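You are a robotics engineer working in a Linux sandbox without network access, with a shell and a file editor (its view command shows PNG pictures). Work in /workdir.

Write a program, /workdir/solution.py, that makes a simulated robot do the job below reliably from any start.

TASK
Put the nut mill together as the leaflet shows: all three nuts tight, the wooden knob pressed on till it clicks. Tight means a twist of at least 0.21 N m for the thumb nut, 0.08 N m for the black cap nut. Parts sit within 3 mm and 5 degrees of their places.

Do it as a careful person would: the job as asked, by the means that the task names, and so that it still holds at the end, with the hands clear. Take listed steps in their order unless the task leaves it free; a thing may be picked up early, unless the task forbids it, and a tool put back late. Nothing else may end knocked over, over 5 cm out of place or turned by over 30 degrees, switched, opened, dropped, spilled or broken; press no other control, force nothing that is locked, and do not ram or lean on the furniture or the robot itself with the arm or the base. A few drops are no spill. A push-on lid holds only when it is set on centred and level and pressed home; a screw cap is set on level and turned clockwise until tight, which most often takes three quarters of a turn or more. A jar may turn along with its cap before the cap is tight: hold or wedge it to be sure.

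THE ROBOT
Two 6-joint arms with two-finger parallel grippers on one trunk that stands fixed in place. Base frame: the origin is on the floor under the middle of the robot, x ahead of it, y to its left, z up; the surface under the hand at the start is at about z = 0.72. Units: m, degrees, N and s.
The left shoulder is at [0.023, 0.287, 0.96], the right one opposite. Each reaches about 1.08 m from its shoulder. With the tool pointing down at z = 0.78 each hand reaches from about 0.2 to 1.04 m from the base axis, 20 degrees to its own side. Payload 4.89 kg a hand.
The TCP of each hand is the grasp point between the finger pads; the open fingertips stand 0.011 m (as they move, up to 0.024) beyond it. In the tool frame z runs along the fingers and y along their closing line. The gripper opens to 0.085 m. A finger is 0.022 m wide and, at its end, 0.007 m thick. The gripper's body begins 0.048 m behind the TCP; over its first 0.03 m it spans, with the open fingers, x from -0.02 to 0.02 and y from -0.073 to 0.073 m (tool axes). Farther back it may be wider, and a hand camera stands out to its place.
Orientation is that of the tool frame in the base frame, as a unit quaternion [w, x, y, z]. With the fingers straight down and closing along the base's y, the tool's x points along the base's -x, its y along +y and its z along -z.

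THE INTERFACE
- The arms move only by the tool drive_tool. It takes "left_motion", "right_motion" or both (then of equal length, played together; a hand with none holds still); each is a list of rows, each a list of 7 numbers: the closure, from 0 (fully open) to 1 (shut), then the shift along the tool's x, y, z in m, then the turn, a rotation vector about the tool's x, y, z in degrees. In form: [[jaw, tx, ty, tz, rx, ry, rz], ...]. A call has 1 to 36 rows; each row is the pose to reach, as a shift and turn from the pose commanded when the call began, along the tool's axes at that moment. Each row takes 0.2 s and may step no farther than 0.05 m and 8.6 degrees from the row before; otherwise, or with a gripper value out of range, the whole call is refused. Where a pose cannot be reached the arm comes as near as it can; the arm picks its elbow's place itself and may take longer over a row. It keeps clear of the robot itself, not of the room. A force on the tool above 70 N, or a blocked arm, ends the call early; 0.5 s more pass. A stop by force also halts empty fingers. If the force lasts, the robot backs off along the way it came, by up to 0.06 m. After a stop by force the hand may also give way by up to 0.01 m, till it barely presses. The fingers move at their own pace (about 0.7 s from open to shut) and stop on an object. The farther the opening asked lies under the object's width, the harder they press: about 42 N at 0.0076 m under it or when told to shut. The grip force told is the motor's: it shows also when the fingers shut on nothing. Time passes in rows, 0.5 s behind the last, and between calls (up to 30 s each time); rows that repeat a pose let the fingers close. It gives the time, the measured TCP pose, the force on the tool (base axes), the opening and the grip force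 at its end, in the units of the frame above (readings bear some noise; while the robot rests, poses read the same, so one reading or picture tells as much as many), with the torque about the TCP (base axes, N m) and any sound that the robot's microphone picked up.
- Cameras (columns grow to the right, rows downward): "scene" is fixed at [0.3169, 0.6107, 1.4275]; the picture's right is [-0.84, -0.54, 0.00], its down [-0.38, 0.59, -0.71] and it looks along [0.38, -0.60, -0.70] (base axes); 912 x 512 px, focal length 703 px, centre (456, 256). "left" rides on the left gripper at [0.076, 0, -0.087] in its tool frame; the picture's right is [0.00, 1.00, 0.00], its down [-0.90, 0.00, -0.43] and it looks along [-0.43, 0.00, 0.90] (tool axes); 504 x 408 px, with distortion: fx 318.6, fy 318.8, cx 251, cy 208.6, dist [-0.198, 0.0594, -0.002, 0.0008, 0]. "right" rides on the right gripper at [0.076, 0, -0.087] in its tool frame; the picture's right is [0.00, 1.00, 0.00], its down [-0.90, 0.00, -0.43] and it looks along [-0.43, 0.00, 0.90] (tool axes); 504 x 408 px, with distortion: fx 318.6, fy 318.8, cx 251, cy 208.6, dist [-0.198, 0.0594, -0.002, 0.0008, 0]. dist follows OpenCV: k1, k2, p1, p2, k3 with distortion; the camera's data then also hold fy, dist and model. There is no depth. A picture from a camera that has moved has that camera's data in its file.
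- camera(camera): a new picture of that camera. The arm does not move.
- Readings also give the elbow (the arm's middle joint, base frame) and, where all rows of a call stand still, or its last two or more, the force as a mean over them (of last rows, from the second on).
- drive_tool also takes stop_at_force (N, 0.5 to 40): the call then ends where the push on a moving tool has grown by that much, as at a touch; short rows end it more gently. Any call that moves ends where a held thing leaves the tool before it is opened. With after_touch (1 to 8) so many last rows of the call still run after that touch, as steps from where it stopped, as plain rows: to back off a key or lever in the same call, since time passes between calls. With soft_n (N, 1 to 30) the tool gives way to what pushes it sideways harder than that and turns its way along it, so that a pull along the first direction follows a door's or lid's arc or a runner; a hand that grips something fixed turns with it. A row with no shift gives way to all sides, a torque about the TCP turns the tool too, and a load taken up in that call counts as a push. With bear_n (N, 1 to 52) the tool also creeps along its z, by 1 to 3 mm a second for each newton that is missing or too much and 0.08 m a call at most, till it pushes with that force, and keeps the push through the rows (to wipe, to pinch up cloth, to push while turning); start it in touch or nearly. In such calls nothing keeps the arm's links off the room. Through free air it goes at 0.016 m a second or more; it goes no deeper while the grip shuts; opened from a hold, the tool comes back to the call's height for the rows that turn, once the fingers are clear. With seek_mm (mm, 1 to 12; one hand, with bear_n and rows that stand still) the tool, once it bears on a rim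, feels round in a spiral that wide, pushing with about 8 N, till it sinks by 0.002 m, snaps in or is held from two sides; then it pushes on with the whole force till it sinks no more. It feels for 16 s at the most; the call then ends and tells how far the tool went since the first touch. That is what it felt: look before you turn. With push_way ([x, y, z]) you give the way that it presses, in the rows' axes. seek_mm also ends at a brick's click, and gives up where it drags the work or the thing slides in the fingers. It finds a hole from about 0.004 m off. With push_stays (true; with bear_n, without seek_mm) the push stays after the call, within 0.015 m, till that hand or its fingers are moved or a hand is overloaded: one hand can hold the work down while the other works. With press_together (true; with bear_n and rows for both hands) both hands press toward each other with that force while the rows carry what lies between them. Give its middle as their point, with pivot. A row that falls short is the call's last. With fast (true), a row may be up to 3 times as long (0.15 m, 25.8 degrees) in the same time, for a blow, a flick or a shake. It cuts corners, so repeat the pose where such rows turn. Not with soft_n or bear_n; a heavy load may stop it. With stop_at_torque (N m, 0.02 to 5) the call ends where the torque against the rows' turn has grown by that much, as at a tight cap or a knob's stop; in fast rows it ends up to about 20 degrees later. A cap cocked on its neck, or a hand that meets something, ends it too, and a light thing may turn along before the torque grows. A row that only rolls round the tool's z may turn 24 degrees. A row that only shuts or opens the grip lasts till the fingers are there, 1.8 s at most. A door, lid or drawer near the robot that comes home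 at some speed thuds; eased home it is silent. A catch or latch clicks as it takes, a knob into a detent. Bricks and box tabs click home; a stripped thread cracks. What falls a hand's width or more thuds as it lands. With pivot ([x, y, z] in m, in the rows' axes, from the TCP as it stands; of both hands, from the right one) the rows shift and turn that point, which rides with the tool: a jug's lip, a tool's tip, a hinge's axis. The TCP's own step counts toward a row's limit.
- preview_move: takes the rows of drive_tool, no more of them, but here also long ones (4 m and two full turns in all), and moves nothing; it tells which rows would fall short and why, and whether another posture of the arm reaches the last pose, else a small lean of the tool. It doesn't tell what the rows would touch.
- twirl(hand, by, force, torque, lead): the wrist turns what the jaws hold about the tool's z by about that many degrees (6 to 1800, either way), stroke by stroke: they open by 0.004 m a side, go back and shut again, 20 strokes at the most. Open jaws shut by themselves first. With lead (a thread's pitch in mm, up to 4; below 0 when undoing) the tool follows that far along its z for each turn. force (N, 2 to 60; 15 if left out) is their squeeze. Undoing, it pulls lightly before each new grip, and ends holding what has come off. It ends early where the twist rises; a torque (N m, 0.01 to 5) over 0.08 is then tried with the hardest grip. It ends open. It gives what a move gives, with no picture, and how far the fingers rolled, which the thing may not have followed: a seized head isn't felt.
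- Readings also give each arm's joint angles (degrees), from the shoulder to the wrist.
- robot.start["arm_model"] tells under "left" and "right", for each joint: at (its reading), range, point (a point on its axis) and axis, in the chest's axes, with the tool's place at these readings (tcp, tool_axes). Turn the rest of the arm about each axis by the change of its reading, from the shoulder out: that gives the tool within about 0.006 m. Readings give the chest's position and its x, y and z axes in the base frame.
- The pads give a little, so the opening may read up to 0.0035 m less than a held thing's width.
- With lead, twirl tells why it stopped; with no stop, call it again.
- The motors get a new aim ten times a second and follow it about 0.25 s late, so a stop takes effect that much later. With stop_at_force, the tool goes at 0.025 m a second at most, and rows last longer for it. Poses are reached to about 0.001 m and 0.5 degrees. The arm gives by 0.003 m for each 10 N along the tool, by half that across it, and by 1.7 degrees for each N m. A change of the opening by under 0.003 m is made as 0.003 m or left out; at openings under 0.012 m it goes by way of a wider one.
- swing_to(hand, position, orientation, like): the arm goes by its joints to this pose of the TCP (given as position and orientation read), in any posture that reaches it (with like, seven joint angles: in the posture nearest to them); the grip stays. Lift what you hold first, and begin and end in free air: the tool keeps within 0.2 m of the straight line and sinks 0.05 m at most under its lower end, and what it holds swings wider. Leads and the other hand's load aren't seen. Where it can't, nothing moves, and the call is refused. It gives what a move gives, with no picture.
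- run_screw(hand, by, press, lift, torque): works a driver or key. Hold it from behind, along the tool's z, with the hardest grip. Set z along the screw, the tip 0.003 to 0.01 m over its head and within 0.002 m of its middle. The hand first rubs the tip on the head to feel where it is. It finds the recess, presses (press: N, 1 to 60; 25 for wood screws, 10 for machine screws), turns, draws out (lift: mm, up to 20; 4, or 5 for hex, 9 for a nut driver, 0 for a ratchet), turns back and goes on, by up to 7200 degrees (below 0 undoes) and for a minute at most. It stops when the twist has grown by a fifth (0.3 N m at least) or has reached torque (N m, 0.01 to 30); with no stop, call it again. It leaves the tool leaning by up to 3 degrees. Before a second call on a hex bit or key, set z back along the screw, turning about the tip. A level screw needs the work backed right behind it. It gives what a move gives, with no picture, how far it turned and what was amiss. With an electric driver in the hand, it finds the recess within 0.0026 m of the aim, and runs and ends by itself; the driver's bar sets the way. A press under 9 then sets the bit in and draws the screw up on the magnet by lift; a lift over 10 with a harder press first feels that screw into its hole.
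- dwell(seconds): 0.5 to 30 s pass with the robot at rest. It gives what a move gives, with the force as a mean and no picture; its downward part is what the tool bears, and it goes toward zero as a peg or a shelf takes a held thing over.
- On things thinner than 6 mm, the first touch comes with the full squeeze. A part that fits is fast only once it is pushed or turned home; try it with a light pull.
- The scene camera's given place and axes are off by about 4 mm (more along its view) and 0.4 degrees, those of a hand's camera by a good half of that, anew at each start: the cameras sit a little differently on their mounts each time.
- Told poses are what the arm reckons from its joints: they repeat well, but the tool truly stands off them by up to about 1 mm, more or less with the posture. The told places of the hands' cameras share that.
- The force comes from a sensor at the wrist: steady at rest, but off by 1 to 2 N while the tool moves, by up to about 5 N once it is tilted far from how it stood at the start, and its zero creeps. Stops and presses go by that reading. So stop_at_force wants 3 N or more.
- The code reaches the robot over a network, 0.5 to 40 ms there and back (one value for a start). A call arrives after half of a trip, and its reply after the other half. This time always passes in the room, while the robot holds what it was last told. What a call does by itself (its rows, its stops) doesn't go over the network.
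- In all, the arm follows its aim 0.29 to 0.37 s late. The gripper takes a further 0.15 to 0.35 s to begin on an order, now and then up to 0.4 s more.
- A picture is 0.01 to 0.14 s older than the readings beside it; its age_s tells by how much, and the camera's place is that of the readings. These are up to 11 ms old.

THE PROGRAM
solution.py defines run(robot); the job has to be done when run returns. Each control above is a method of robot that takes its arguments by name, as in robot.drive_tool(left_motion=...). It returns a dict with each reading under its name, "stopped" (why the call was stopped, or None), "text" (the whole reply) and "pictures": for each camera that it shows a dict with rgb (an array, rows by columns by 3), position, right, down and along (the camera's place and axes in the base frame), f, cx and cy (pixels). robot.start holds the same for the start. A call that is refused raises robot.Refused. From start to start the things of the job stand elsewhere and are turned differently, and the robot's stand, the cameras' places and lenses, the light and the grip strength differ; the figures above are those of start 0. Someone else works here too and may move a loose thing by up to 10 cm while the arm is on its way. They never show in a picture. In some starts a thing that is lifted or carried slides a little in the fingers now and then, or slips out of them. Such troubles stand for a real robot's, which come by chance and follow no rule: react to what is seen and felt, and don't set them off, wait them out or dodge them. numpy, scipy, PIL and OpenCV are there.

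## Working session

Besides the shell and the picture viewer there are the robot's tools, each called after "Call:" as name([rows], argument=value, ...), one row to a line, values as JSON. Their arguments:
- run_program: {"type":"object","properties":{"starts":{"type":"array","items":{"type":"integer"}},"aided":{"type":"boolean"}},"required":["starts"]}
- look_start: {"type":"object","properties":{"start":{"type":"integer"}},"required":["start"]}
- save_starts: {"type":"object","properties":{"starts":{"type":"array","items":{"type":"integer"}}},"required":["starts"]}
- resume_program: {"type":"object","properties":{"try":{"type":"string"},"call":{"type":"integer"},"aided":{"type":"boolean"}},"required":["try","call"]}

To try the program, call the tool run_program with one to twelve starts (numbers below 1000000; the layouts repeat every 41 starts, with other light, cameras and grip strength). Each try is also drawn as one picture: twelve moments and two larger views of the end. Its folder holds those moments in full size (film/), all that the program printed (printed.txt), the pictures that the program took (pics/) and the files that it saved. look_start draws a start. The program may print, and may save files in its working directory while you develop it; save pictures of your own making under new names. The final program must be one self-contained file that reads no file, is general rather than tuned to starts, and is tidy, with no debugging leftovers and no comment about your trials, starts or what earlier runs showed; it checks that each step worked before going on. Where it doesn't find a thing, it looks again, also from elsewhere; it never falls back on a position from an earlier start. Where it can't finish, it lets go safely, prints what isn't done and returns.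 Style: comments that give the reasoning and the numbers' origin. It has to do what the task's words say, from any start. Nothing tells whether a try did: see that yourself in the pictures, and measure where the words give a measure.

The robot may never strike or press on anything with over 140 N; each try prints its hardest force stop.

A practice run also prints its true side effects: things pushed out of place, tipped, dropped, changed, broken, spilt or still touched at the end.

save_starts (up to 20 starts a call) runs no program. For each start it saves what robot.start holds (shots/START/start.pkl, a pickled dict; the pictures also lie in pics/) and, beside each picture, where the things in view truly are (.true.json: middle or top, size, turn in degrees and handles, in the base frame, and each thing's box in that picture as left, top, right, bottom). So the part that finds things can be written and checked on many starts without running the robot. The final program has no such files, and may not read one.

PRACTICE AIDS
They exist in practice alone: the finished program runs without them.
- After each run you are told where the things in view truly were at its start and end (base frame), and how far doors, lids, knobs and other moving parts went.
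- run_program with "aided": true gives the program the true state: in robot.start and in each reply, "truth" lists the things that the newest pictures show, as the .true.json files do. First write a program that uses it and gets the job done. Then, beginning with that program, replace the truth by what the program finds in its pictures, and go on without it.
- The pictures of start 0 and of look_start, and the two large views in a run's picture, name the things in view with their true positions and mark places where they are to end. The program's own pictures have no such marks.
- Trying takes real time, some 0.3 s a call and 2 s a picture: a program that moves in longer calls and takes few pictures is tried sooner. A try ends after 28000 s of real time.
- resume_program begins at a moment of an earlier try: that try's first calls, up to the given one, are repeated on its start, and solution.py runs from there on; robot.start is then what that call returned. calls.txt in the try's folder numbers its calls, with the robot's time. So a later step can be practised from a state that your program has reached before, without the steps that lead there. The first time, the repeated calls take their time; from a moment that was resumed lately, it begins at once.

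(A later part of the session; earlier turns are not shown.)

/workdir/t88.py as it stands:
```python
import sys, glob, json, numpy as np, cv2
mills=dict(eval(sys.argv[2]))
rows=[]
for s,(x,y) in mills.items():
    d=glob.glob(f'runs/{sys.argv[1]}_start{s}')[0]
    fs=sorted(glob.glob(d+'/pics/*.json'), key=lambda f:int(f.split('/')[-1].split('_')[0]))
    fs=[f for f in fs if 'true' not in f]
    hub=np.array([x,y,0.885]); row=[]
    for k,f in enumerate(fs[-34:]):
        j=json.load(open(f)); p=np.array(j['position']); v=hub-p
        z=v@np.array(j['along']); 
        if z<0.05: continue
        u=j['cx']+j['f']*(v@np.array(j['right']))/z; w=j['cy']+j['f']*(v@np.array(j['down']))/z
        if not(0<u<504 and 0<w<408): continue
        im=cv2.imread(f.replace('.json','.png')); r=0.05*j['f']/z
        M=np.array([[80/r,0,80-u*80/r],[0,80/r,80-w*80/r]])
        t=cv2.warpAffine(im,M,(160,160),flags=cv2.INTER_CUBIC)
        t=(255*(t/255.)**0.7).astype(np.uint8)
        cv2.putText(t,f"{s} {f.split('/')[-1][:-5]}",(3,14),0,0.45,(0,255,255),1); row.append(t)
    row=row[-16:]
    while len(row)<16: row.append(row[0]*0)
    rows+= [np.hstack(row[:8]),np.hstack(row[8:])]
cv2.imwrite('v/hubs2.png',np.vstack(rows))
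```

Call:
run_program(starts=[331,344,348,351,352,357,358,360,361,363,364,365], aided=false)

```text
start 331: the program ran to its end; ended at 1316 s after 580 calls; force stops 0; side effects: none; picture: runs/028_start331/film.png
truly, at the start (base frame, m): mill body middle [0.875, -0.133, 0.805], turned -90.0 degrees; catch drawer middle [0.875, 0.034, 0.751], turned 93.0 degrees; grinding ring middle [0.785, 0.156, 0.74], turned 142.0 degrees; red hopper middle [0.955, 0.199, 0.754], turned 76.0 degrees; grinding shaft middle [0.765, 0.002, 0.735], turned -179.0 degrees; black bridge middle [0.945, -0.474, 0.74], turned -86.0 degrees; white bush middle [0.775, -0.266, 0.733], turned 7.0 degrees; blue collar middle [0.888, -0.378, 0.734], turned 5.0 degrees; mill crank middle [0.86, -0.554, 0.745], turned -73.0 degrees; thumb nut middle [0.793, -0.407, 0.735], turned -134.0 degrees; thumb nut middle [0.846, -0.316, 0.735], turned 110.0 degrees; black cap nut middle [0.897, -0.285, 0.738], turned 172.0 degrees; wooden knob middle [0.973, -0.343, 0.739], turned 51.0 degrees; mill parts board middle [0.87, -0.434, 0.728], turned -86.0 degrees
truly, at the end (base frame, m): mill body middle [0.875, -0.133, 0.805], turned -90.0 degrees; catch drawer middle [0.853, -0.133, 0.755], turned -90.0 degrees; grinding ring middle [0.875, -0.132, 0.812], turned 90.0 degrees; red hopper middle [0.875, -0.132, 0.838], turned 58.0 degrees; grinding shaft middle [0.875, -0.133, 0.851], turned 91.0 degrees; black bridge middle [0.875, -0.132, 0.87], turned -90.0 degrees; white bush middle [0.875, -0.132, 0.875], turned 13.0 degrees; blue collar middle [0.875, -0.132, 0.89], turned 80.0 degrees; mill crank middle [0.875, -0.174, 0.908], turned -90.0 degrees; thumb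 nut middle [0.875, -0.07, 0.881], turned -158.0 degrees; thumb nut middle [0.875, -0.196, 0.881], turned 100.0 degrees; black cap nut middle [0.876, -0.133, 0.919], turned 171.0 degrees; wooden knob middle [0.875, -0.219, 0.923], turned 113.0 degrees
truly, parts that move: kitchen scale tare button slides from 0 (shut) to 2 (open) mm: -0 at the start, -0 to -0 on the way, -0 at the end
The thumb nut is tight at 0.36 N m.
The thumb nut is tight at 0.54 N m.
The cap nut is tight at 0.25 N m.
The nut mill is put together.

start 344: the program ran to its end; ended at 1231 s after 582 calls; force stops 0; side effects: none; picture: runs/028_start344/film.png
truly, at the start (base frame, m): mill body middle [0.702, -0.022, 0.805], turned -89.0 degrees; catch drawer middle [0.792, 0.188, 0.751], turned -89.0 degrees; grinding ring middle [0.609, 0.399, 0.738], turned 2.0 degrees; red hopper middle [0.801, 0.331, 0.754], turned 153.0 degrees; grinding shaft middle [0.661, 0.2, 0.745], turned -163.0 degrees; black bridge middle [0.778, -0.335, 0.74], turned -83.0 degrees; white bush middle [0.68, -0.179, 0.737], turned 32.0 degrees; blue collar middle [0.739, -0.213, 0.734], turned -91.0 degrees; mill crank middle [0.711, -0.338, 0.749], turned -83.0 degrees; thumb nut middle [0.692, -0.231, 0.735], turned 142.0 degrees; thumb nut middle [0.606, -0.309, 0.735], turned 90.0 degrees; black cap nut middle [0.73, -0.425, 0.738], turned 18.0 degrees; wooden knob middle [0.64, -0.468, 0.736], turned -77.0 degrees; hopper board middle [0.713, 0.26, 0.731], turned -86.0 degrees; mill parts board middle [0.701, -0.299, 0.728], turned -83.0 degrees; small zip bag middle [0.885, 0.001, 0.722]
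truly, at the end (base frame, m): mill body middle [0.702, -0.022, 0.805], turned -89.0 degrees; catch drawer middle [0.68, -0.022, 0.755], turned -89.0 degrees; grinding ring middle [0.703, -0.021, 0.812], turned 91.0 degrees; red hopper middle [0.703, -0.021, 0.838], turned 156.0 degrees; black bridge middle [0.703, -0.022, 0.87], turned -89.0 degrees; mill crank middle [0.704, -0.063, 0.908], turned -88.0 degrees; thumb nut middle [0.704, -0.085, 0.881], turned 125.0 degrees; thumb nut middle [0.701, 0.041, 0.881], turned 82.0 degrees; black cap nut middle [0.702, -0.022, 0.919], turned 14.0 degrees; wooden knob middle [0.705, -0.108, 0.923], turned 100.0 degrees; mill parts board middle [0.701, -0.299, 0.728], turned -83.0 degrees; hopper board middle [0.713, 0.26, 0.731], turned -86.0 degrees
truly, parts that move: kitchen scale tare button slides from 0 (shut) to 2 (open) mm: -0 at the start, -0 to -0 on the way, -0 at the end; right box latch turns from 0 (shut) to 80 (open) degrees: 0 at the start, 0 to 0 on the way, 0 at the end
drawer: the left hand didn't get through: stopped in row 6 (left hand): the held thing left the tool; the commanded pose is now the measured one
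The thumb nut is tight at 0.43 N m.
The thumb nut is tight at 0.39 N m.
The cap nut is tight at 0.22 N m.
The nut mill is put together.

start 348: the program ran to its end; ended at 1048 s after 515 calls; force stops 0; side effects: none; picture: runs/028_start348/film.png
truly, at the start (base frame, m): mill body middle [0.636, -0.087, 0.805], turned -92.0 degrees; catch drawer middle [0.655, 0.107, 0.751], turned -90.0 degrees; grinding ring middle [0.581, 0.337, 0.74], turned 162.0 degrees; red hopper middle [0.741, 0.246, 0.754], turned 135.0 degrees; grinding shaft middle [0.556, 0.216, 0.739], turned -2.0 degrees; black bridge middle [0.738, -0.409, 0.74], turned -93.0 degrees; white bush middle [0.68, -0.222, 0.737], turned -24.0 degrees; blue collar middle [0.542, -0.26, 0.726], turned 112.0 degrees; mill crank middle [0.602, -0.518, 0.738], turned -14.0 degrees; thumb nut middle [0.582, -0.309, 0.735], turned -109.0 degrees; thumb nut middle [0.652, -0.302, 0.735], turned 74.0 degrees; black cap nut middle [0.615, -0.419, 0.738], turned 156.0 degrees; wooden knob middle [0.746, -0.298, 0.742], turned -171.0 degrees; hopper board middle [0.655, 0.192, 0.731], turned -90.0 degrees; mill parts board middle [0.669, -0.359, 0.728], turned -93.0 degrees; clear tub middle [0.9, 0.239, 0.747], turned -90.0 degrees
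truly, at the end (base frame, m): mill body middle [0.636, -0.086, 0.805], turned -92.0 degrees; catch drawer middle [0.614, -0.086, 0.755], turned -92.0 degrees; grinding ring middle [0.635, -0.086, 0.812], turned -92.0 degrees; red hopper middle [0.636, -0.086, 0.838], turned 130.0 degrees; black bridge middle [0.635, -0.086, 0.87], turned -92.0 degrees; white bush middle [0.636, -0.086, 0.875], turned -17.0 degrees; mill crank middle [0.635, -0.127, 0.908], turned -92.0 degrees; thumb nut middle [0.638, -0.023, 0.881], turned -121.0 degrees; thumb nut middle [0.633, -0.149, 0.881], turned 73.0 degrees; black cap nut middle [0.637, -0.087, 0.919], turned 61.0 degrees; wooden knob middle [0.634, -0.172, 0.923], turned 126.0 degrees; mill parts board middle [0.669, -0.36, 0.728], turned -93.0 degrees; hopper board middle [0.655, 0.192, 0.731], turned -90.0 degrees
truly, parts that move: kitchen scale tare button slides from 0 (shut) to 2 (open) mm: -0 at the start, -0 to -0 on the way, -0 at the end
The thumb nut is tight at 0.40 N m.
The thumb nut is tight at 0.40 N m.
The cap nut is tight at 0.30 N m.
The nut mill is put together.

start 351: the program ran to its end; ended at 1485 s after 757 calls; force stops 0; side effects: none; picture: runs/028_start351/film.png
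truly, at the start (base frame, m): mill body middle [0.879, -0.125, 0.805], turned -92.0 degrees; catch drawer middle [0.852, 0.059, 0.751], turned -90.0 degrees; grinding ring middle [0.739, 0.161, 0.738], turned -99.0 degrees; red hopper middle [0.964, 0.243, 0.753], turned -77.0 degrees; grinding shaft middle [0.86, 0.183, 0.739], turned 110.0 degrees; black bridge middle [0.927, -0.453, 0.74], turned -90.0 degrees; white bush middle [0.974, -0.265, 0.732], turned 139.0 degrees; blue collar middle [0.834, -0.535, 0.734], turned 48.0 degrees; mill crank middle [0.86, -0.449, 0.749], turned -90.0 degrees; thumb nut middle [0.74, -0.504, 0.729], turned -42.0 degrees; thumb nut middle [0.739, -0.374, 0.731], turned 172.0 degrees; black cap nut middle [0.813, -0.472, 0.738], turned 124.0 degrees; wooden knob middle [0.792, -0.406, 0.742], turned -76.0 degrees; hopper board middle [0.852, 0.144, 0.731], turned -90.0 degrees; mill parts board middle [0.855, -0.408, 0.728], turned -90.0 degrees
truly, at the end (base frame, m): mill body middle [0.878, -0.124, 0.805], turned -91.0 degrees; catch drawer middle [0.856, -0.124, 0.755], turned -91.0 degrees; grinding ring middle [0.878, -0.124, 0.812], turned -92.0 degrees; red hopper middle [0.879, -0.125, 0.838], turned -93.0 degrees; grinding shaft middle [0.879, -0.124, 0.851], turned -3.0 degrees; black bridge middle [0.878, -0.124, 0.87], turned -92.0 degrees; white bush middle [0.879, -0.125, 0.875], turned -177.0 degrees; mill crank middle [0.877, -0.166, 0.908], turned -92.0 degrees; thumb nut middle [0.877, -0.187, 0.881], turned -114.0 degrees; thumb nut middle [0.88, -0.061, 0.881], turned -93.0 degrees; black cap nut middle [0.879, -0.125, 0.919], turned 116.0 degrees; wooden knob middle [0.876, -0.211, 0.923], turned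 153.0 degrees
truly, parts that move: kitchen scale tare button slides from 0 (shut) to 2 (open) mm: -0 at the start, -0 to -0 on the way, -0 at the end
The thumb nut is tight at 0.45 N m.
The thumb nut is tight at 0.45 N m.
The cap nut is tight at 0.25 N m.
The nut mill is put together.

start 352: the program ran to its end; ended at 1267 s after 575 calls; force stops 0; side effects: none; picture: runs/028_start352/film.png
truly, at the start (base frame, m): mill body middle [0.812, -0.084, 0.805], turned -91.0 degrees; catch drawer middle [0.901, 0.131, 0.751], turned -178.0 degrees; grinding ring middle [0.913, 0.342, 0.737], turned -124.0 degrees; red hopper middle [0.729, 0.108, 0.754], turned 146.0 degrees; grinding shaft middle [0.877, 0.246, 0.737], turned 92.0 degrees; black bridge middle [0.877, -0.403, 0.74], turned -90.0 degrees; white bush middle [0.724, -0.542, 0.729], turned 113.0 degrees; blue collar middle [0.883, -0.515, 0.731], turned 95.0 degrees; mill crank middle [0.691, -0.43, 0.74], turned 118.0 degrees; thumb nut middle [0.69, -0.333, 0.731], turned 93.0 degrees; thumb nut middle [0.702, -0.214, 0.735], turned 101.0 degrees; black cap nut middle [0.854, -0.259, 0.738], turned -17.0 degrees; wooden knob middle [0.823, -0.503, 0.741], turned -74.0 degrees; hopper board middle [0.797, 0.196, 0.731], turned -90.0 degrees
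truly, at the end (base frame, m): mill body middle [0.814, -0.082, 0.805], turned -92.0 degrees; catch drawer middle [0.792, -0.081, 0.755], turned -92.0 degrees; grinding ring middle [0.815, -0.082, 0.812], turned -91.0 degrees; red hopper middle [0.814, -0.083, 0.838], turned 159.0 degrees; grinding shaft middle [0.815, -0.083, 0.851], turned -89.0 degrees; black bridge middle [0.814, -0.083, 0.87], turned -92.0 degrees; white bush middle [0.815, -0.082, 0.875], turned -46.0 degrees; mill crank middle [0.814, -0.124, 0.908], turned -92.0 degrees; thumb nut middle [0.816, -0.019, 0.881], turned 96.0 degrees; thumb nut middle [0.812, -0.145, 0.881], turned 72.0 degrees; black cap nut middle [0.815, -0.083, 0.919], turned 167.0 degrees; wooden knob middle [0.813, -0.169, 0.923], turned -101.0 degrees
truly, parts that move: kitchen scale tare button slides from 0 (shut) to 2 (open) mm: -0 at the start, -0 to -0 on the way, -0 at the end
The thumb nut is tight at 0.38 N m.
The thumb nut is tight at 0.37 N m.
bush: the bush isn't where it was
The cap nut is tight at 0.38 N m.
The nut mill is put together.

start 357: the program ran to its end; ended at 1083 s after 506 calls; force stops 0; side effects: none; picture: runs/028_start357/film.png
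truly, at the start (base frame, m): mill body middle [0.733, -0.075, 0.806], turned 160.0 degrees; catch drawer middle [0.659, 0.113, 0.751], turned -93.0 degrees; grinding ring middle [0.688, 0.34, 0.74], turned -20.0 degrees; red hopper middle [0.708, 0.228, 0.754], turned -95.0 degrees; grinding shaft middle [0.542, 0.082, 0.731], turned -168.0 degrees; black bridge middle [0.715, -0.427, 0.74], turned -95.0 degrees; white bush middle [0.674, -0.303, 0.737], turned -37.0 degrees; blue collar middle [0.533, -0.312, 0.731], turned -101.0 degrees; mill crank middle [0.649, -0.416, 0.749], turned -95.0 degrees; thumb nut middle [0.743, -0.296, 0.735], turned 100.0 degrees; thumb nut middle [0.548, -0.24, 0.732], turned -9.0 degrees; black cap nut middle [0.558, -0.398, 0.738], turned -83.0 degrees; wooden knob middle [0.637, -0.512, 0.742], turned 14.0 degrees; mill parts board middle [0.648, -0.375, 0.728], turned -95.0 degrees; hopper board middle [0.664, 0.198, 0.731], turned -93.0 degrees; flour scoop middle [0.85, -0.53, 0.736], turned -86.0 degrees
truly, at the end (base frame, m): mill body middle [0.735, -0.076, 0.806], turned 159.0 degrees; catch drawer middle [0.743, -0.055, 0.756], turned 159.0 degrees; grinding ring middle [0.734, -0.076, 0.813], turned -20.0 degrees; red hopper middle [0.734, -0.077, 0.839], turned -96.0 degrees; black bridge middle [0.734, -0.076, 0.871], turned -20.0 degrees; mill crank middle [0.695, -0.061, 0.909], turned 160.0 degrees; thumb nut middle [0.675, -0.054, 0.882], turned 86.0 degrees; thumb nut middle [0.793, -0.098, 0.883], turned 57.0 degrees; black cap nut middle [0.733, -0.076, 0.92], turned -144.0 degrees; mill parts board middle [0.648, -0.375, 0.728], turned -95.0 degrees; hopper board middle [0.664, 0.198, 0.731], turned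 -93.0 degrees
truly, parts that move: kitchen scale tare button slides from 0 (shut) to 2 (open) mm: -0 at the start, -0 to -0 on the way, -0 at the end
The thumb nut is tight at 0.41 N m.
The thumb nut is tight at 0.36 N m.
The cap nut is tight at 0.32 N m.
The nut mill is put together.

start 358: the program ran to its end; ended at 1071 s after 514 calls; force stops 0; side effects: none; picture: runs/028_start358/film.png
truly, at the start (base frame, m): mill body middle [0.777, -0.075, 0.805], turned -92.0 degrees; catch drawer middle [0.867, 0.172, 0.751], turned -144.0 degrees; grinding ring middle [0.729, 0.333, 0.74], turned 44.0 degrees; red hopper middle [0.851, 0.354, 0.752], turned 90.0 degrees; grinding shaft middle [0.745, 0.243, 0.738], turned -66.0 degrees; black bridge middle [0.888, -0.41, 0.74], turned -79.0 degrees; white bush middle [0.691, -0.307, 0.737], turned -125.0 degrees; blue collar middle [0.837, -0.356, 0.734], turned -77.0 degrees; mill crank middle [0.804, -0.493, 0.745], turned -82.0 degrees; thumb nut middle [0.887, -0.513, 0.735], turned -91.0 degrees; thumb nut middle [0.792, -0.235, 0.735], turned -50.0 degrees; black cap nut middle [0.851, -0.236, 0.738], turned 65.0 degrees; wooden knob middle [0.782, -0.329, 0.742], turned 143.0 degrees; hopper board middle [0.813, 0.196, 0.731], turned -93.0 degrees; mill parts board middle [0.809, -0.379, 0.728], turned -79.0 degrees
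truly, at the end (base frame, m): mill body middle [0.777, -0.075, 0.805], turned -92.0 degrees; catch drawer middle [0.755, -0.074, 0.755], turned -92.0 degrees; grinding ring middle [0.777, -0.075, 0.812], turned 87.0 degrees; red hopper middle [0.778, -0.075, 0.838], turned 89.0 degrees; grinding shaft middle [0.777, -0.075, 0.851], turned 85.0 degrees; black bridge middle [0.778, -0.075, 0.87], turned -92.0 degrees; white bush middle [0.777, -0.075, 0.875], turned -114.0 degrees; blue collar middle [0.777, -0.075, 0.89], turned -71.0 degrees; mill crank middle [0.775, -0.116, 0.908], turned -93.0 degrees; thumb nut middle [0.78, -0.012, 0.881], turned -101.0 degrees; thumb nut middle [0.775, -0.138, 0.881], turned -56.0 degrees; black cap nut middle [0.777, -0.076, 0.919], turned 61.0 degrees; wooden knob middle [0.773, -0.162, 0.923], turned 93.0 degrees
truly, parts that move: kitchen scale tare button slides from 0 (shut) to 2 (open) mm: -0 at the start, -0 to -0 on the way, -0 at the end
The thumb nut is tight at 0.37 N m.
The thumb nut is tight at 0.49 N m.
The cap nut is tight at 0.27 N m.
The nut mill is put together.

start 360: the program ran to its end; ended at 2339 s after 1002 calls; force stops 0; side effects: none; picture: runs/028_start360/film.png
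truly, at the start (base frame, m): mill body middle [0.736, -0.141, 0.805], turned -89.0 degrees; catch drawer middle [0.762, 0.058, 0.751], turned 88.0 degrees; grinding ring middle [0.632, 0.177, 0.74], turned 95.0 degrees; red hopper middle [0.771, 0.272, 0.754], turned 36.0 degrees; grinding shaft middle [0.586, -0.009, 0.726], turned 83.0 degrees; black bridge middle [0.777, -0.458, 0.74], turned -86.0 degrees; white bush middle [0.703, -0.46, 0.737], turned -105.0 degrees; blue collar middle [0.636, -0.376, 0.734], turned 149.0 degrees; mill crank middle [0.693, -0.566, 0.741], turned 93.0 degrees; thumb nut middle [0.606, -0.424, 0.735], turned 14.0 degrees; thumb nut middle [0.724, -0.298, 0.735], turned -150.0 degrees; black cap nut middle [0.703, -0.388, 0.738], turned 170.0 degrees; wooden knob middle [0.786, -0.281, 0.742], turned -42.0 degrees; hopper board middle [0.694, 0.157, 0.731], turned -87.0 degrees; mill parts board middle [0.702, -0.419, 0.728], turned -86.0 degrees
truly, at the end (base frame, m): mill body middle [0.736, -0.141, 0.805], turned -89.0 degrees; catch drawer middle [0.714, -0.141, 0.755], turned -89.0 degrees; grinding ring middle [0.736, -0.14, 0.812], turned 91.0 degrees; red hopper middle [0.736, -0.14, 0.838], turned 32.0 degrees; grinding shaft middle [0.737, -0.141, 0.851], turned -85.0 degrees; black bridge middle [0.736, -0.14, 0.87], turned -89.0 degrees; white bush middle [0.736, -0.141, 0.875], turned -62.0 degrees; mill crank middle [0.738, -0.182, 0.908], turned -88.0 degrees; thumb nut middle [0.735, -0.078, 0.881], turned 27.0 degrees; thumb nut middle [0.737, -0.203, 0.881], turned -144.0 degrees; black cap nut middle [0.737, -0.141, 0.919], turned -4.0 degrees; wooden knob middle [0.739, -0.227, 0.923], turned 69.0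 degrees; mill parts board middle [0.702, -0.419, 0.728], turned -86.0 degrees
truly, parts that move: kitchen scale tare button slides from 0 (shut) to 2 (open) mm: -0 at the start, -0 to -0 on the way, -0 at the end; left box latch turns from 0 (shut) to 80 (open) degrees: 0 at the start, 0 to 0 on the way, 0 at the end; right box latch turns from 0 (shut) to 80 (open) degrees: 0 at the start, 0 to 0 on the way, 0 at the end
grinding shaft: the grinding shaft isn't where it was
grinding shaft: the left hand didn't get through: stopped in row 6 (left hand): the held thing left the tool; the commanded pose is now the measured one
bridge: the right hand didn't get through: stopped in row 7 (right hand): the held thing left the tool; the commanded pose is now the measured one
The thumb nut is tight at 0.42 N m.
The thumb nut is tight at 0.46 N m.
The cap nut is tight at 0.24 N m.
The nut mill is put together.

start 361: the program ran to its end; ended at 1144 s after 555 calls; force stops 0; side effects: none; picture: runs/028_start361/film.png
truly, at the start (base frame, m): mill body middle [0.74, -0.04, 0.805], turned -89.0 degrees; catch drawer middle [0.732, 0.161, 0.751], turned -4.0 degrees; grinding ring middle [0.686, 0.332, 0.74], turned -3.0 degrees; red hopper middle [0.829, 0.327, 0.754], turned 153.0 degrees; grinding shaft middle [0.855, 0.111, 0.736], turned 73.0 degrees; black bridge middle [0.856, -0.377, 0.74], turned -87.0 degrees; white bush middle [0.801, -0.198, 0.737], turned -148.0 degrees; blue collar middle [0.724, -0.391, 0.734], turned 140.0 degrees; mill crank middle [0.789, -0.376, 0.749], turned -87.0 degrees; thumb nut middle [0.709, -0.23, 0.735], turned -87.0 degrees; thumb nut middle [0.768, -0.29, 0.735], turned -71.0 degrees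; black cap nut middle [0.766, -0.467, 0.738], turned 13.0 degrees; wooden knob middle [0.703, -0.459, 0.742], turned -97.0 degrees; mill parts board middle [0.781, -0.336, 0.728], turned -87.0 degrees; hopper board middle [0.749, 0.228, 0.731], turned -93.0 degrees
truly, at the end (base frame, m): mill body middle [0.74, -0.04, 0.805], turned -89.0 degrees; catch drawer middle [0.718, -0.04, 0.755], turned -89.0 degrees; grinding ring middle [0.74, -0.041, 0.812], turned -90.0 degrees; red hopper middle [0.74, -0.04, 0.838], turned 142.0 degrees; grinding shaft middle [0.74, -0.041, 0.851], turned 91.0 degrees; black bridge middle [0.741, -0.041, 0.87], turned -90.0 degrees; white bush middle [0.74, -0.041, 0.875], turned -159.0 degrees; mill crank middle [0.741, -0.082, 0.908], turned -89.0 degrees; thumb nut middle [0.74, 0.023, 0.881], turned -96.0 degrees; thumb nut middle [0.741, -0.103, 0.881], turned -80.0 degrees; black cap nut middle [0.74, -0.041, 0.919], turned 15.0 degrees; wooden knob middle [0.742, -0.127, 0.923], turned 177.0 degrees
truly, parts that move: kitchen scale tare button slides from 0 (shut) to 2 (open) mm: -0 at the start, -0 to -0 on the way, -0 at the end
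The thumb nut is tight at 0.43 N m.
The thumb nut is tight at 0.37 N m.
The cap nut is tight at 0.24 N m.
The nut mill is put together.

start 363: the program ran to its end; ended at 1133 s after 526 calls; force stops 0; side effects: none; picture: runs/028_start363/film.png
truly, at the start (base frame, m): mill body middle [0.825, -0.033, 0.805], turned -90.0 degrees; catch drawer middle [0.892, 0.161, 0.751], turned 102.0 degrees; grinding ring middle [0.707, 0.137, 0.74], turned -49.0 degrees; red hopper middle [0.917, 0.311, 0.754], turned -6.0 degrees; grinding shaft middle [0.733, 0.267, 0.739], turned -1.0 degrees; black bridge middle [0.886, -0.369, 0.74], turned -87.0 degrees; white bush middle [0.852, -0.239, 0.737], turned 4.0 degrees; blue collar middle [0.775, -0.444, 0.734], turned 149.0 degrees; mill crank middle [0.727, -0.37, 0.741], turned -180.0 degrees; thumb nut middle [0.715, -0.248, 0.735], turned 16.0 degrees; thumb nut middle [0.78, -0.269, 0.735], turned 140.0 degrees; black cap nut middle [0.705, -0.453, 0.736], turned 13.0 degrees; wooden knob middle [0.731, -0.126, 0.734], turned -104.0 degrees; mill parts board middle [0.812, -0.328, 0.728], turned -87.0 degrees
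truly, at the end (base frame, m): mill body middle [0.825, -0.033, 0.805], turned -90.0 degrees; catch drawer middle [0.803, -0.033, 0.755], turned -90.0 degrees; grinding ring middle [0.825, -0.033, 0.812], turned -90.0 degrees; red hopper middle [0.825, -0.033, 0.838], turned -6.0 degrees; black bridge middle [0.826, -0.033, 0.87], turned -90.0 degrees; white bush middle [0.825, -0.034, 0.875], turned 28.0 degrees; mill crank middle [0.826, -0.075, 0.908], turned -90.0 degrees; thumb nut middle [0.825, 0.03, 0.881], turned -41.0 degrees; thumb nut middle [0.825, -0.096, 0.881], turned 127.0 degrees; black cap nut middle [0.826, -0.034, 0.919], turned 98.0 degrees; wooden knob middle [0.826, -0.12, 0.923], turned -68.0 degrees
truly, parts that move: kitchen scale tare button slides from 0 (shut) to 2 (open) mm: -0 at the start, -0 to -0 on the way, -0 at the end
The thumb nut is tight at 0.42 N m.
The thumb nut is tight at 0.47 N m.
The cap nut is tight at 0.47 N m.
The nut mill is put together.

start 364: the program ran to its end; ended at 1080 s after 521 calls; force stops 0; side effects: none; picture: runs/028_start364/film.png
truly, at the start (base frame, m): mill body middle [0.708, -0.095, 0.805], turned -92.0 degrees; catch drawer middle [0.843, 0.136, 0.751], turned -21.0 degrees; grinding ring middle [0.671, 0.322, 0.74], turned 122.0 degrees; red hopper middle [0.79, 0.35, 0.753], turned -89.0 degrees; grinding shaft middle [0.704, 0.196, 0.739], turned 122.0 degrees; black bridge middle [0.822, -0.404, 0.74], turned -88.0 degrees; white bush middle [0.804, -0.266, 0.737], turned -77.0 degrees; blue collar middle [0.778, -0.51, 0.734], turned 165.0 degrees; mill crank middle [0.755, -0.402, 0.749], turned -88.0 degrees; thumb nut middle [0.651, -0.302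, 0.735], turned -102.0 degrees; thumb nut middle [0.679, -0.45, 0.735], turned 42.0 degrees; black cap nut middle [0.677, -0.51, 0.738], turned -155.0 degrees; wooden knob middle [0.703, -0.254, 0.742], turned -166.0 degrees; hopper board middle [0.749, 0.192, 0.731], turned -89.0 degrees
truly, at the end (base frame, m): mill body middle [0.708, -0.095, 0.805], turned -92.0 degrees; catch drawer middle [0.686, -0.094, 0.755], turned -92.0 degrees; grinding ring middle [0.708, -0.095, 0.812], turned 88.0 degrees; red hopper middle [0.708, -0.096, 0.838], turned -93.0 degrees; grinding shaft middle [0.709, -0.095, 0.851], turned 90.0 degrees; black bridge middle [0.709, -0.095, 0.87], turned -92.0 degrees; white bush middle [0.709, -0.095, 0.875], turned -82.0 degrees; blue collar middle [0.71, -0.095, 0.89], turned 160.0 degrees; mill crank middle [0.708, -0.136, 0.908], turned -93.0 degrees; thumb nut middle [0.711, -0.032, 0.881], turned -112.0 degrees; thumb nut middle [0.706, -0.158, 0.881], turned 29.0 degrees; black cap nut middle [0.71, -0.096, 0.919], turned -157.0 degrees; wooden knob middle [0.706, -0.181, 0.923], turned 107.0 degrees; mill parts board middle [0.748, -0.361, 0.728], turned -88.0 degrees
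truly, parts that move: kitchen scale tare button slides from 0 (shut) to 2 (open) mm: -0 at the start, -0 to -0 on the way, -0 at the end
The thumb nut is tight at 0.38 N m.
The thumb nut is tight at 0.34 N m.
The cap nut is tight at 0.27 N m.
The nut mill is put together.

start 365: the program ran to its end; ended at 1200 s after 545 calls; force stops 0; side effects: none; picture: runs/028_start365/film.png
truly, at the start (base frame, m): mill body middle [0.667, -0.127, 0.805], turned 6.0 degrees; catch drawer middle [0.786, 0.104, 0.751], turned -88.0 degrees; grinding ring middle [0.614, 0.302, 0.737], turned 88.0 degrees; red hopper middle [0.807, 0.297, 0.751], turned -99.0 degrees; grinding shaft middle [0.76, -0.007, 0.735], turned 115.0 degrees; black bridge middle [0.797, -0.468, 0.74], turned -87.0 degrees; white bush middle [0.685, -0.369, 0.737], turned 5.0 degrees; blue collar middle [0.594, -0.388, 0.726], turned 44.0 degrees; mill crank middle [0.663, -0.471, 0.741], turned 1.0 degrees; thumb nut middle [0.623, -0.298, 0.735], turned 139.0 degrees; thumb nut middle [0.752, -0.552, 0.735], turned -148.0 degrees; black cap nut middle [0.616, -0.542, 0.736], turned -154.0 degrees; wooden knob middle [0.754, -0.336, 0.742], turned 54.0 degrees; mill parts board middle [0.723, -0.428, 0.728], turned -87.0 degrees; hopper board middle [0.711, 0.144, 0.731], turned -92.0 degrees; small zip bag middle [0.882, -0.319, 0.722]
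truly, at the end (base frame, m): mill body middle [0.667, -0.127, 0.805], turned 6.0 degrees; catch drawer middle [0.669, -0.149, 0.755], turned 6.0 degrees; grinding ring middle [0.667, -0.128, 0.812], turned 6.0 degrees; red hopper middle [0.668, -0.129, 0.838], turned -94.0 degrees; grinding shaft middle [0.667, -0.127, 0.851], turned 7.0 degrees; black bridge middle [0.667, -0.127, 0.87], turned -174.0 degrees; white bush middle [0.668, -0.128, 0.875], turned 15.0 degrees; mill crank middle [0.709, -0.122, 0.908], turned 7.0 degrees; thumb nut middle [0.605, -0.134, 0.881], turned 78.0 degrees; thumb nut middle [0.73, -0.12, 0.881], turned -156.0 degrees; black cap nut middle [0.668, -0.127, 0.919], turned -151.0 degrees; wooden knob middle [0.753, -0.117, 0.923], turned 164.0 degrees; mill parts board middle [0.723, -0.428, 0.728], turned -87.0 degrees
truly, parts that move: kitchen scale tare button slides from 0 (shut) to 2 (open) mm: -0 at the start, -0 to -0 on the way, -0 at the end
The thumb nut is tight at 0.43 N m.
The thumb nut is tight at 0.48 N m.
The cap nut is tight at 0.48 N m.
The nut mill is put together.
```

```bash
cd /workdir; python t87.py 028 "{331:(.875,-.133),344:(.702,-.022),348:(.636,-.086),351:(.878,-.124),352:(.814,-.082),357:(.735,-.076),358:(.777,-.075),360:(.736,-.141),361:(.74,-.04),363:(.825,-.033),364:(.708,-.095),365:(.667,-.127)}"
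```

```text
(no output)
```

View /workdir/v/hubs.png

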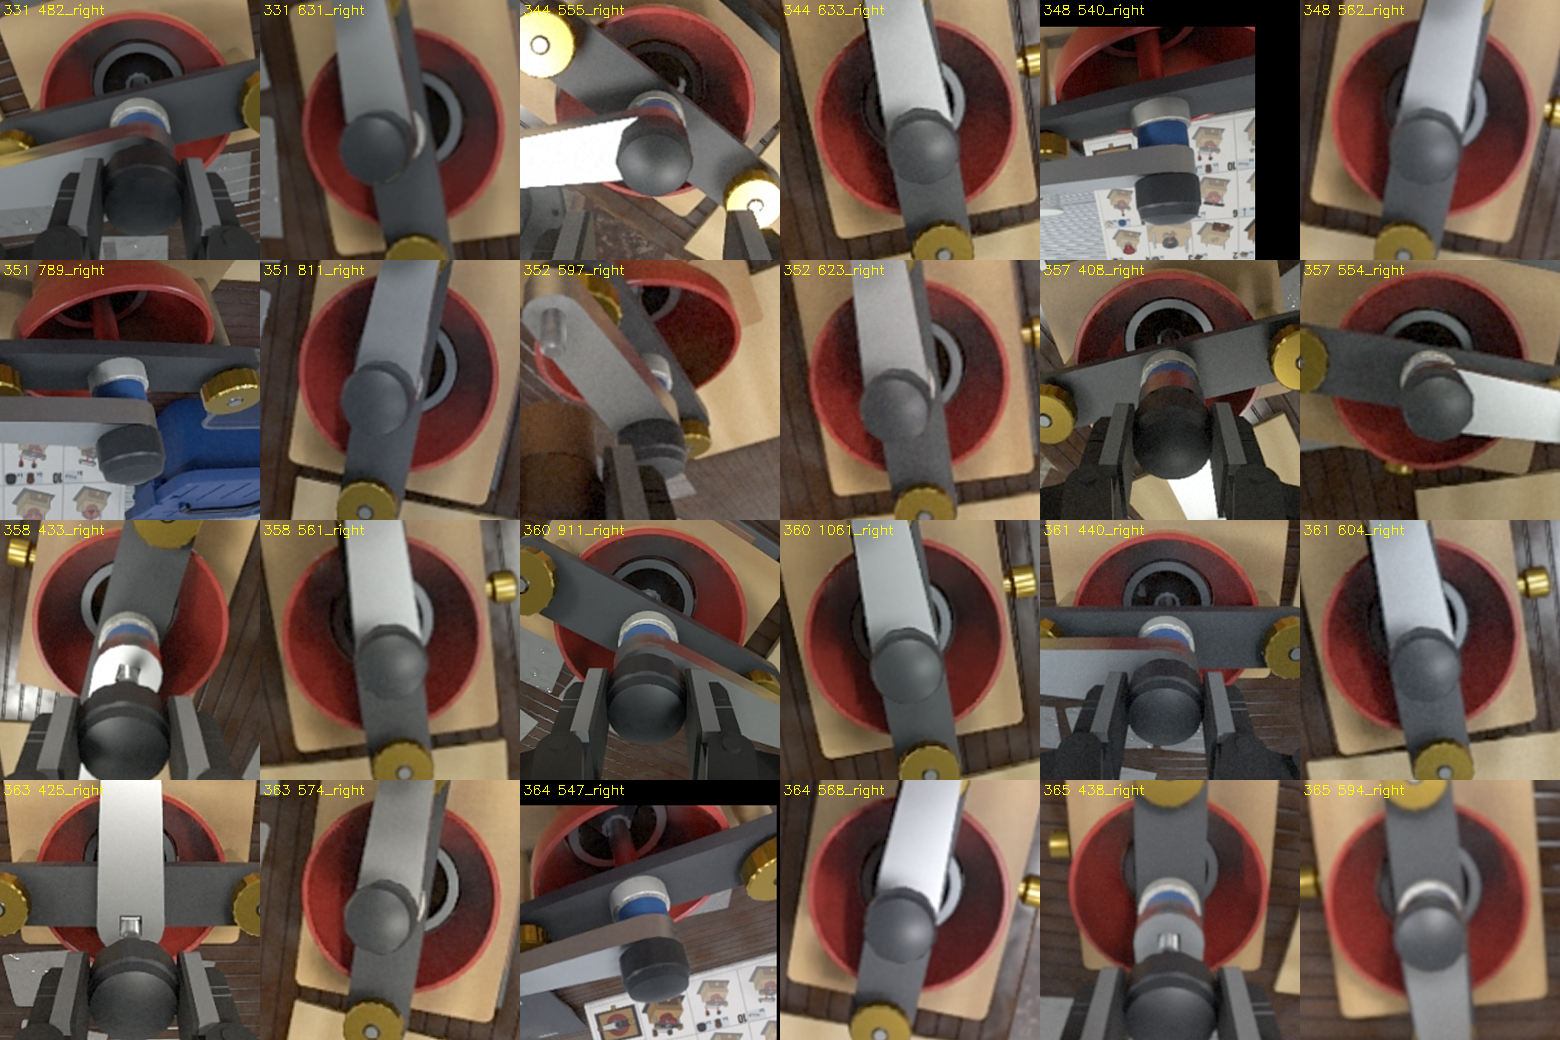

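View /workdir/runs/028_start360/film.png

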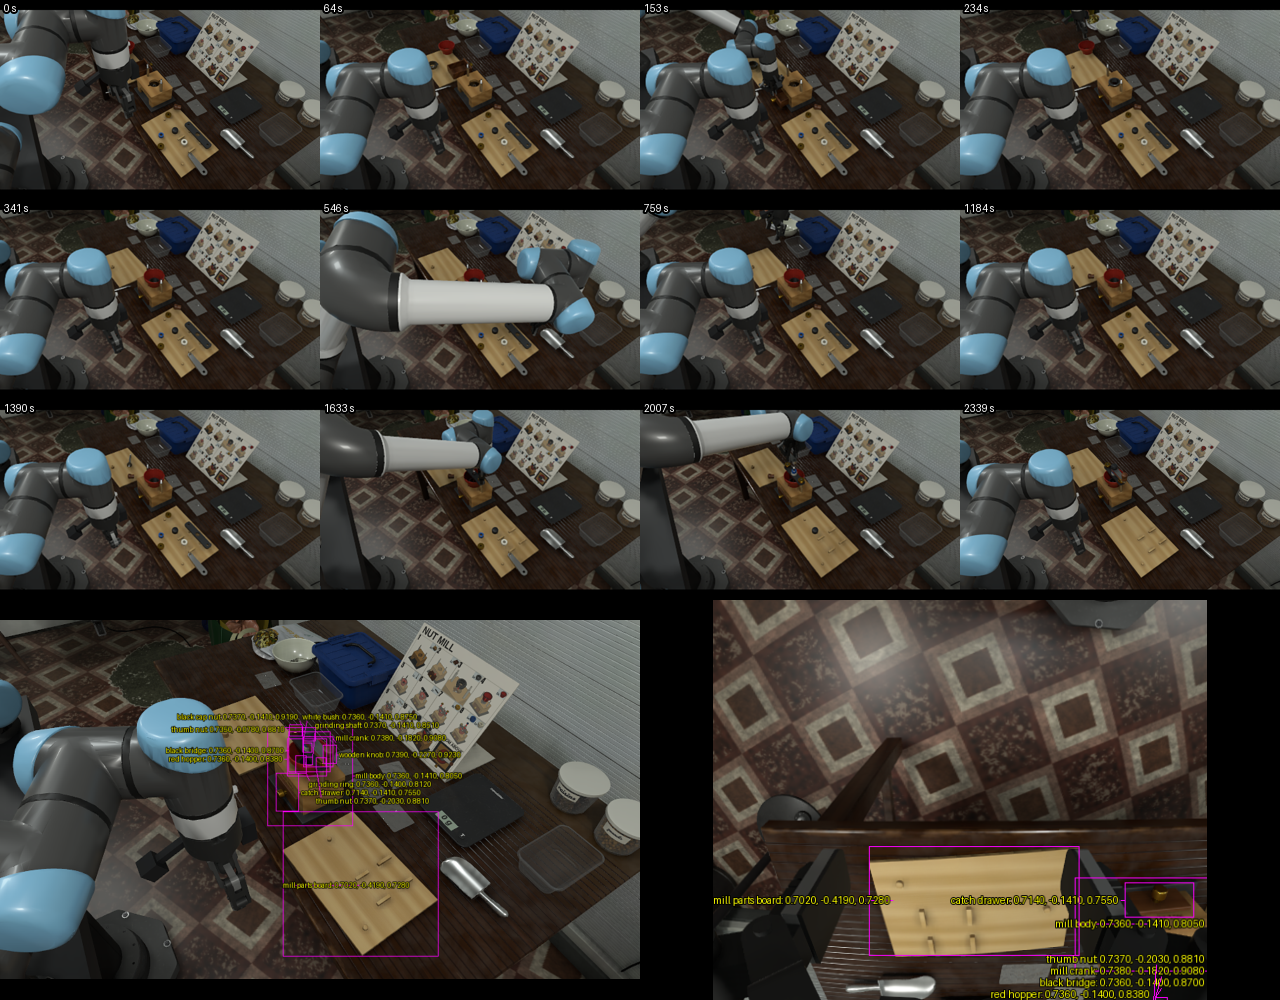

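```bash
cd /workdir; python t88.py 028 "{363:(.825,-.033)}"; python - <<'E'
import glob, cv2, numpy as np
def pics(d): return sorted(glob.glob(d+'/pics/*.png'), key=lambda f:int(f.split('/')[-1].split('_')[0]))
t=[]
for f in pics('runs/028_start357')[-4:]:
    im=cv2.resize(cv2.imread(f),(320,259)); im=(255*(im/255.)**0.7).astype(np.uint8)
    cv2.putText(im,'357 '+f.split('/')[-1][:-4],(3,14),0,0.45,(0,255,255),1); t.append(im)
cv2.imwrite('v/chk.png',np.vstack([cv2.imread('v/hubs2.png'),np.hstack(t)]))
# 360: pictures during the shaft step
calls=[l.split() for l in open('runs/028_start360/calls.txt')]
cams=[float(c[1]) for c in calls if len(c)>3 and c[3]=='camera']
fs=[f for f in pics('runs/028_start360') if not f.split('/')[-1].startswith('000')]
print(len(cams),len(fs))
sel=[(a,f) for a,f in zip(cams,fs) if 280<a<1480]
print(len(sel))
sel=sel[::max(1,len(sel)//40)][:48]
t=[]
for a,f in sel:
    im=cv2.resize(cv2.imread(f),(190,154)); im=(255*(im/255.)**0.7).astype(np.uint8)
    cv2.putText(im,f"{a:.0f}s "+f.split('/')[-1][:-4],(3,12),0,0.4,(0,255,255),1); t.append(im)
while len(t)%8: t.append(t[0]*0)
cv2.imwrite('v/s360.png',np.vstack([np.hstack(t[i:i+8]) for i in range(0,len(t),8)]))
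E
```

```text
321 321
201
```

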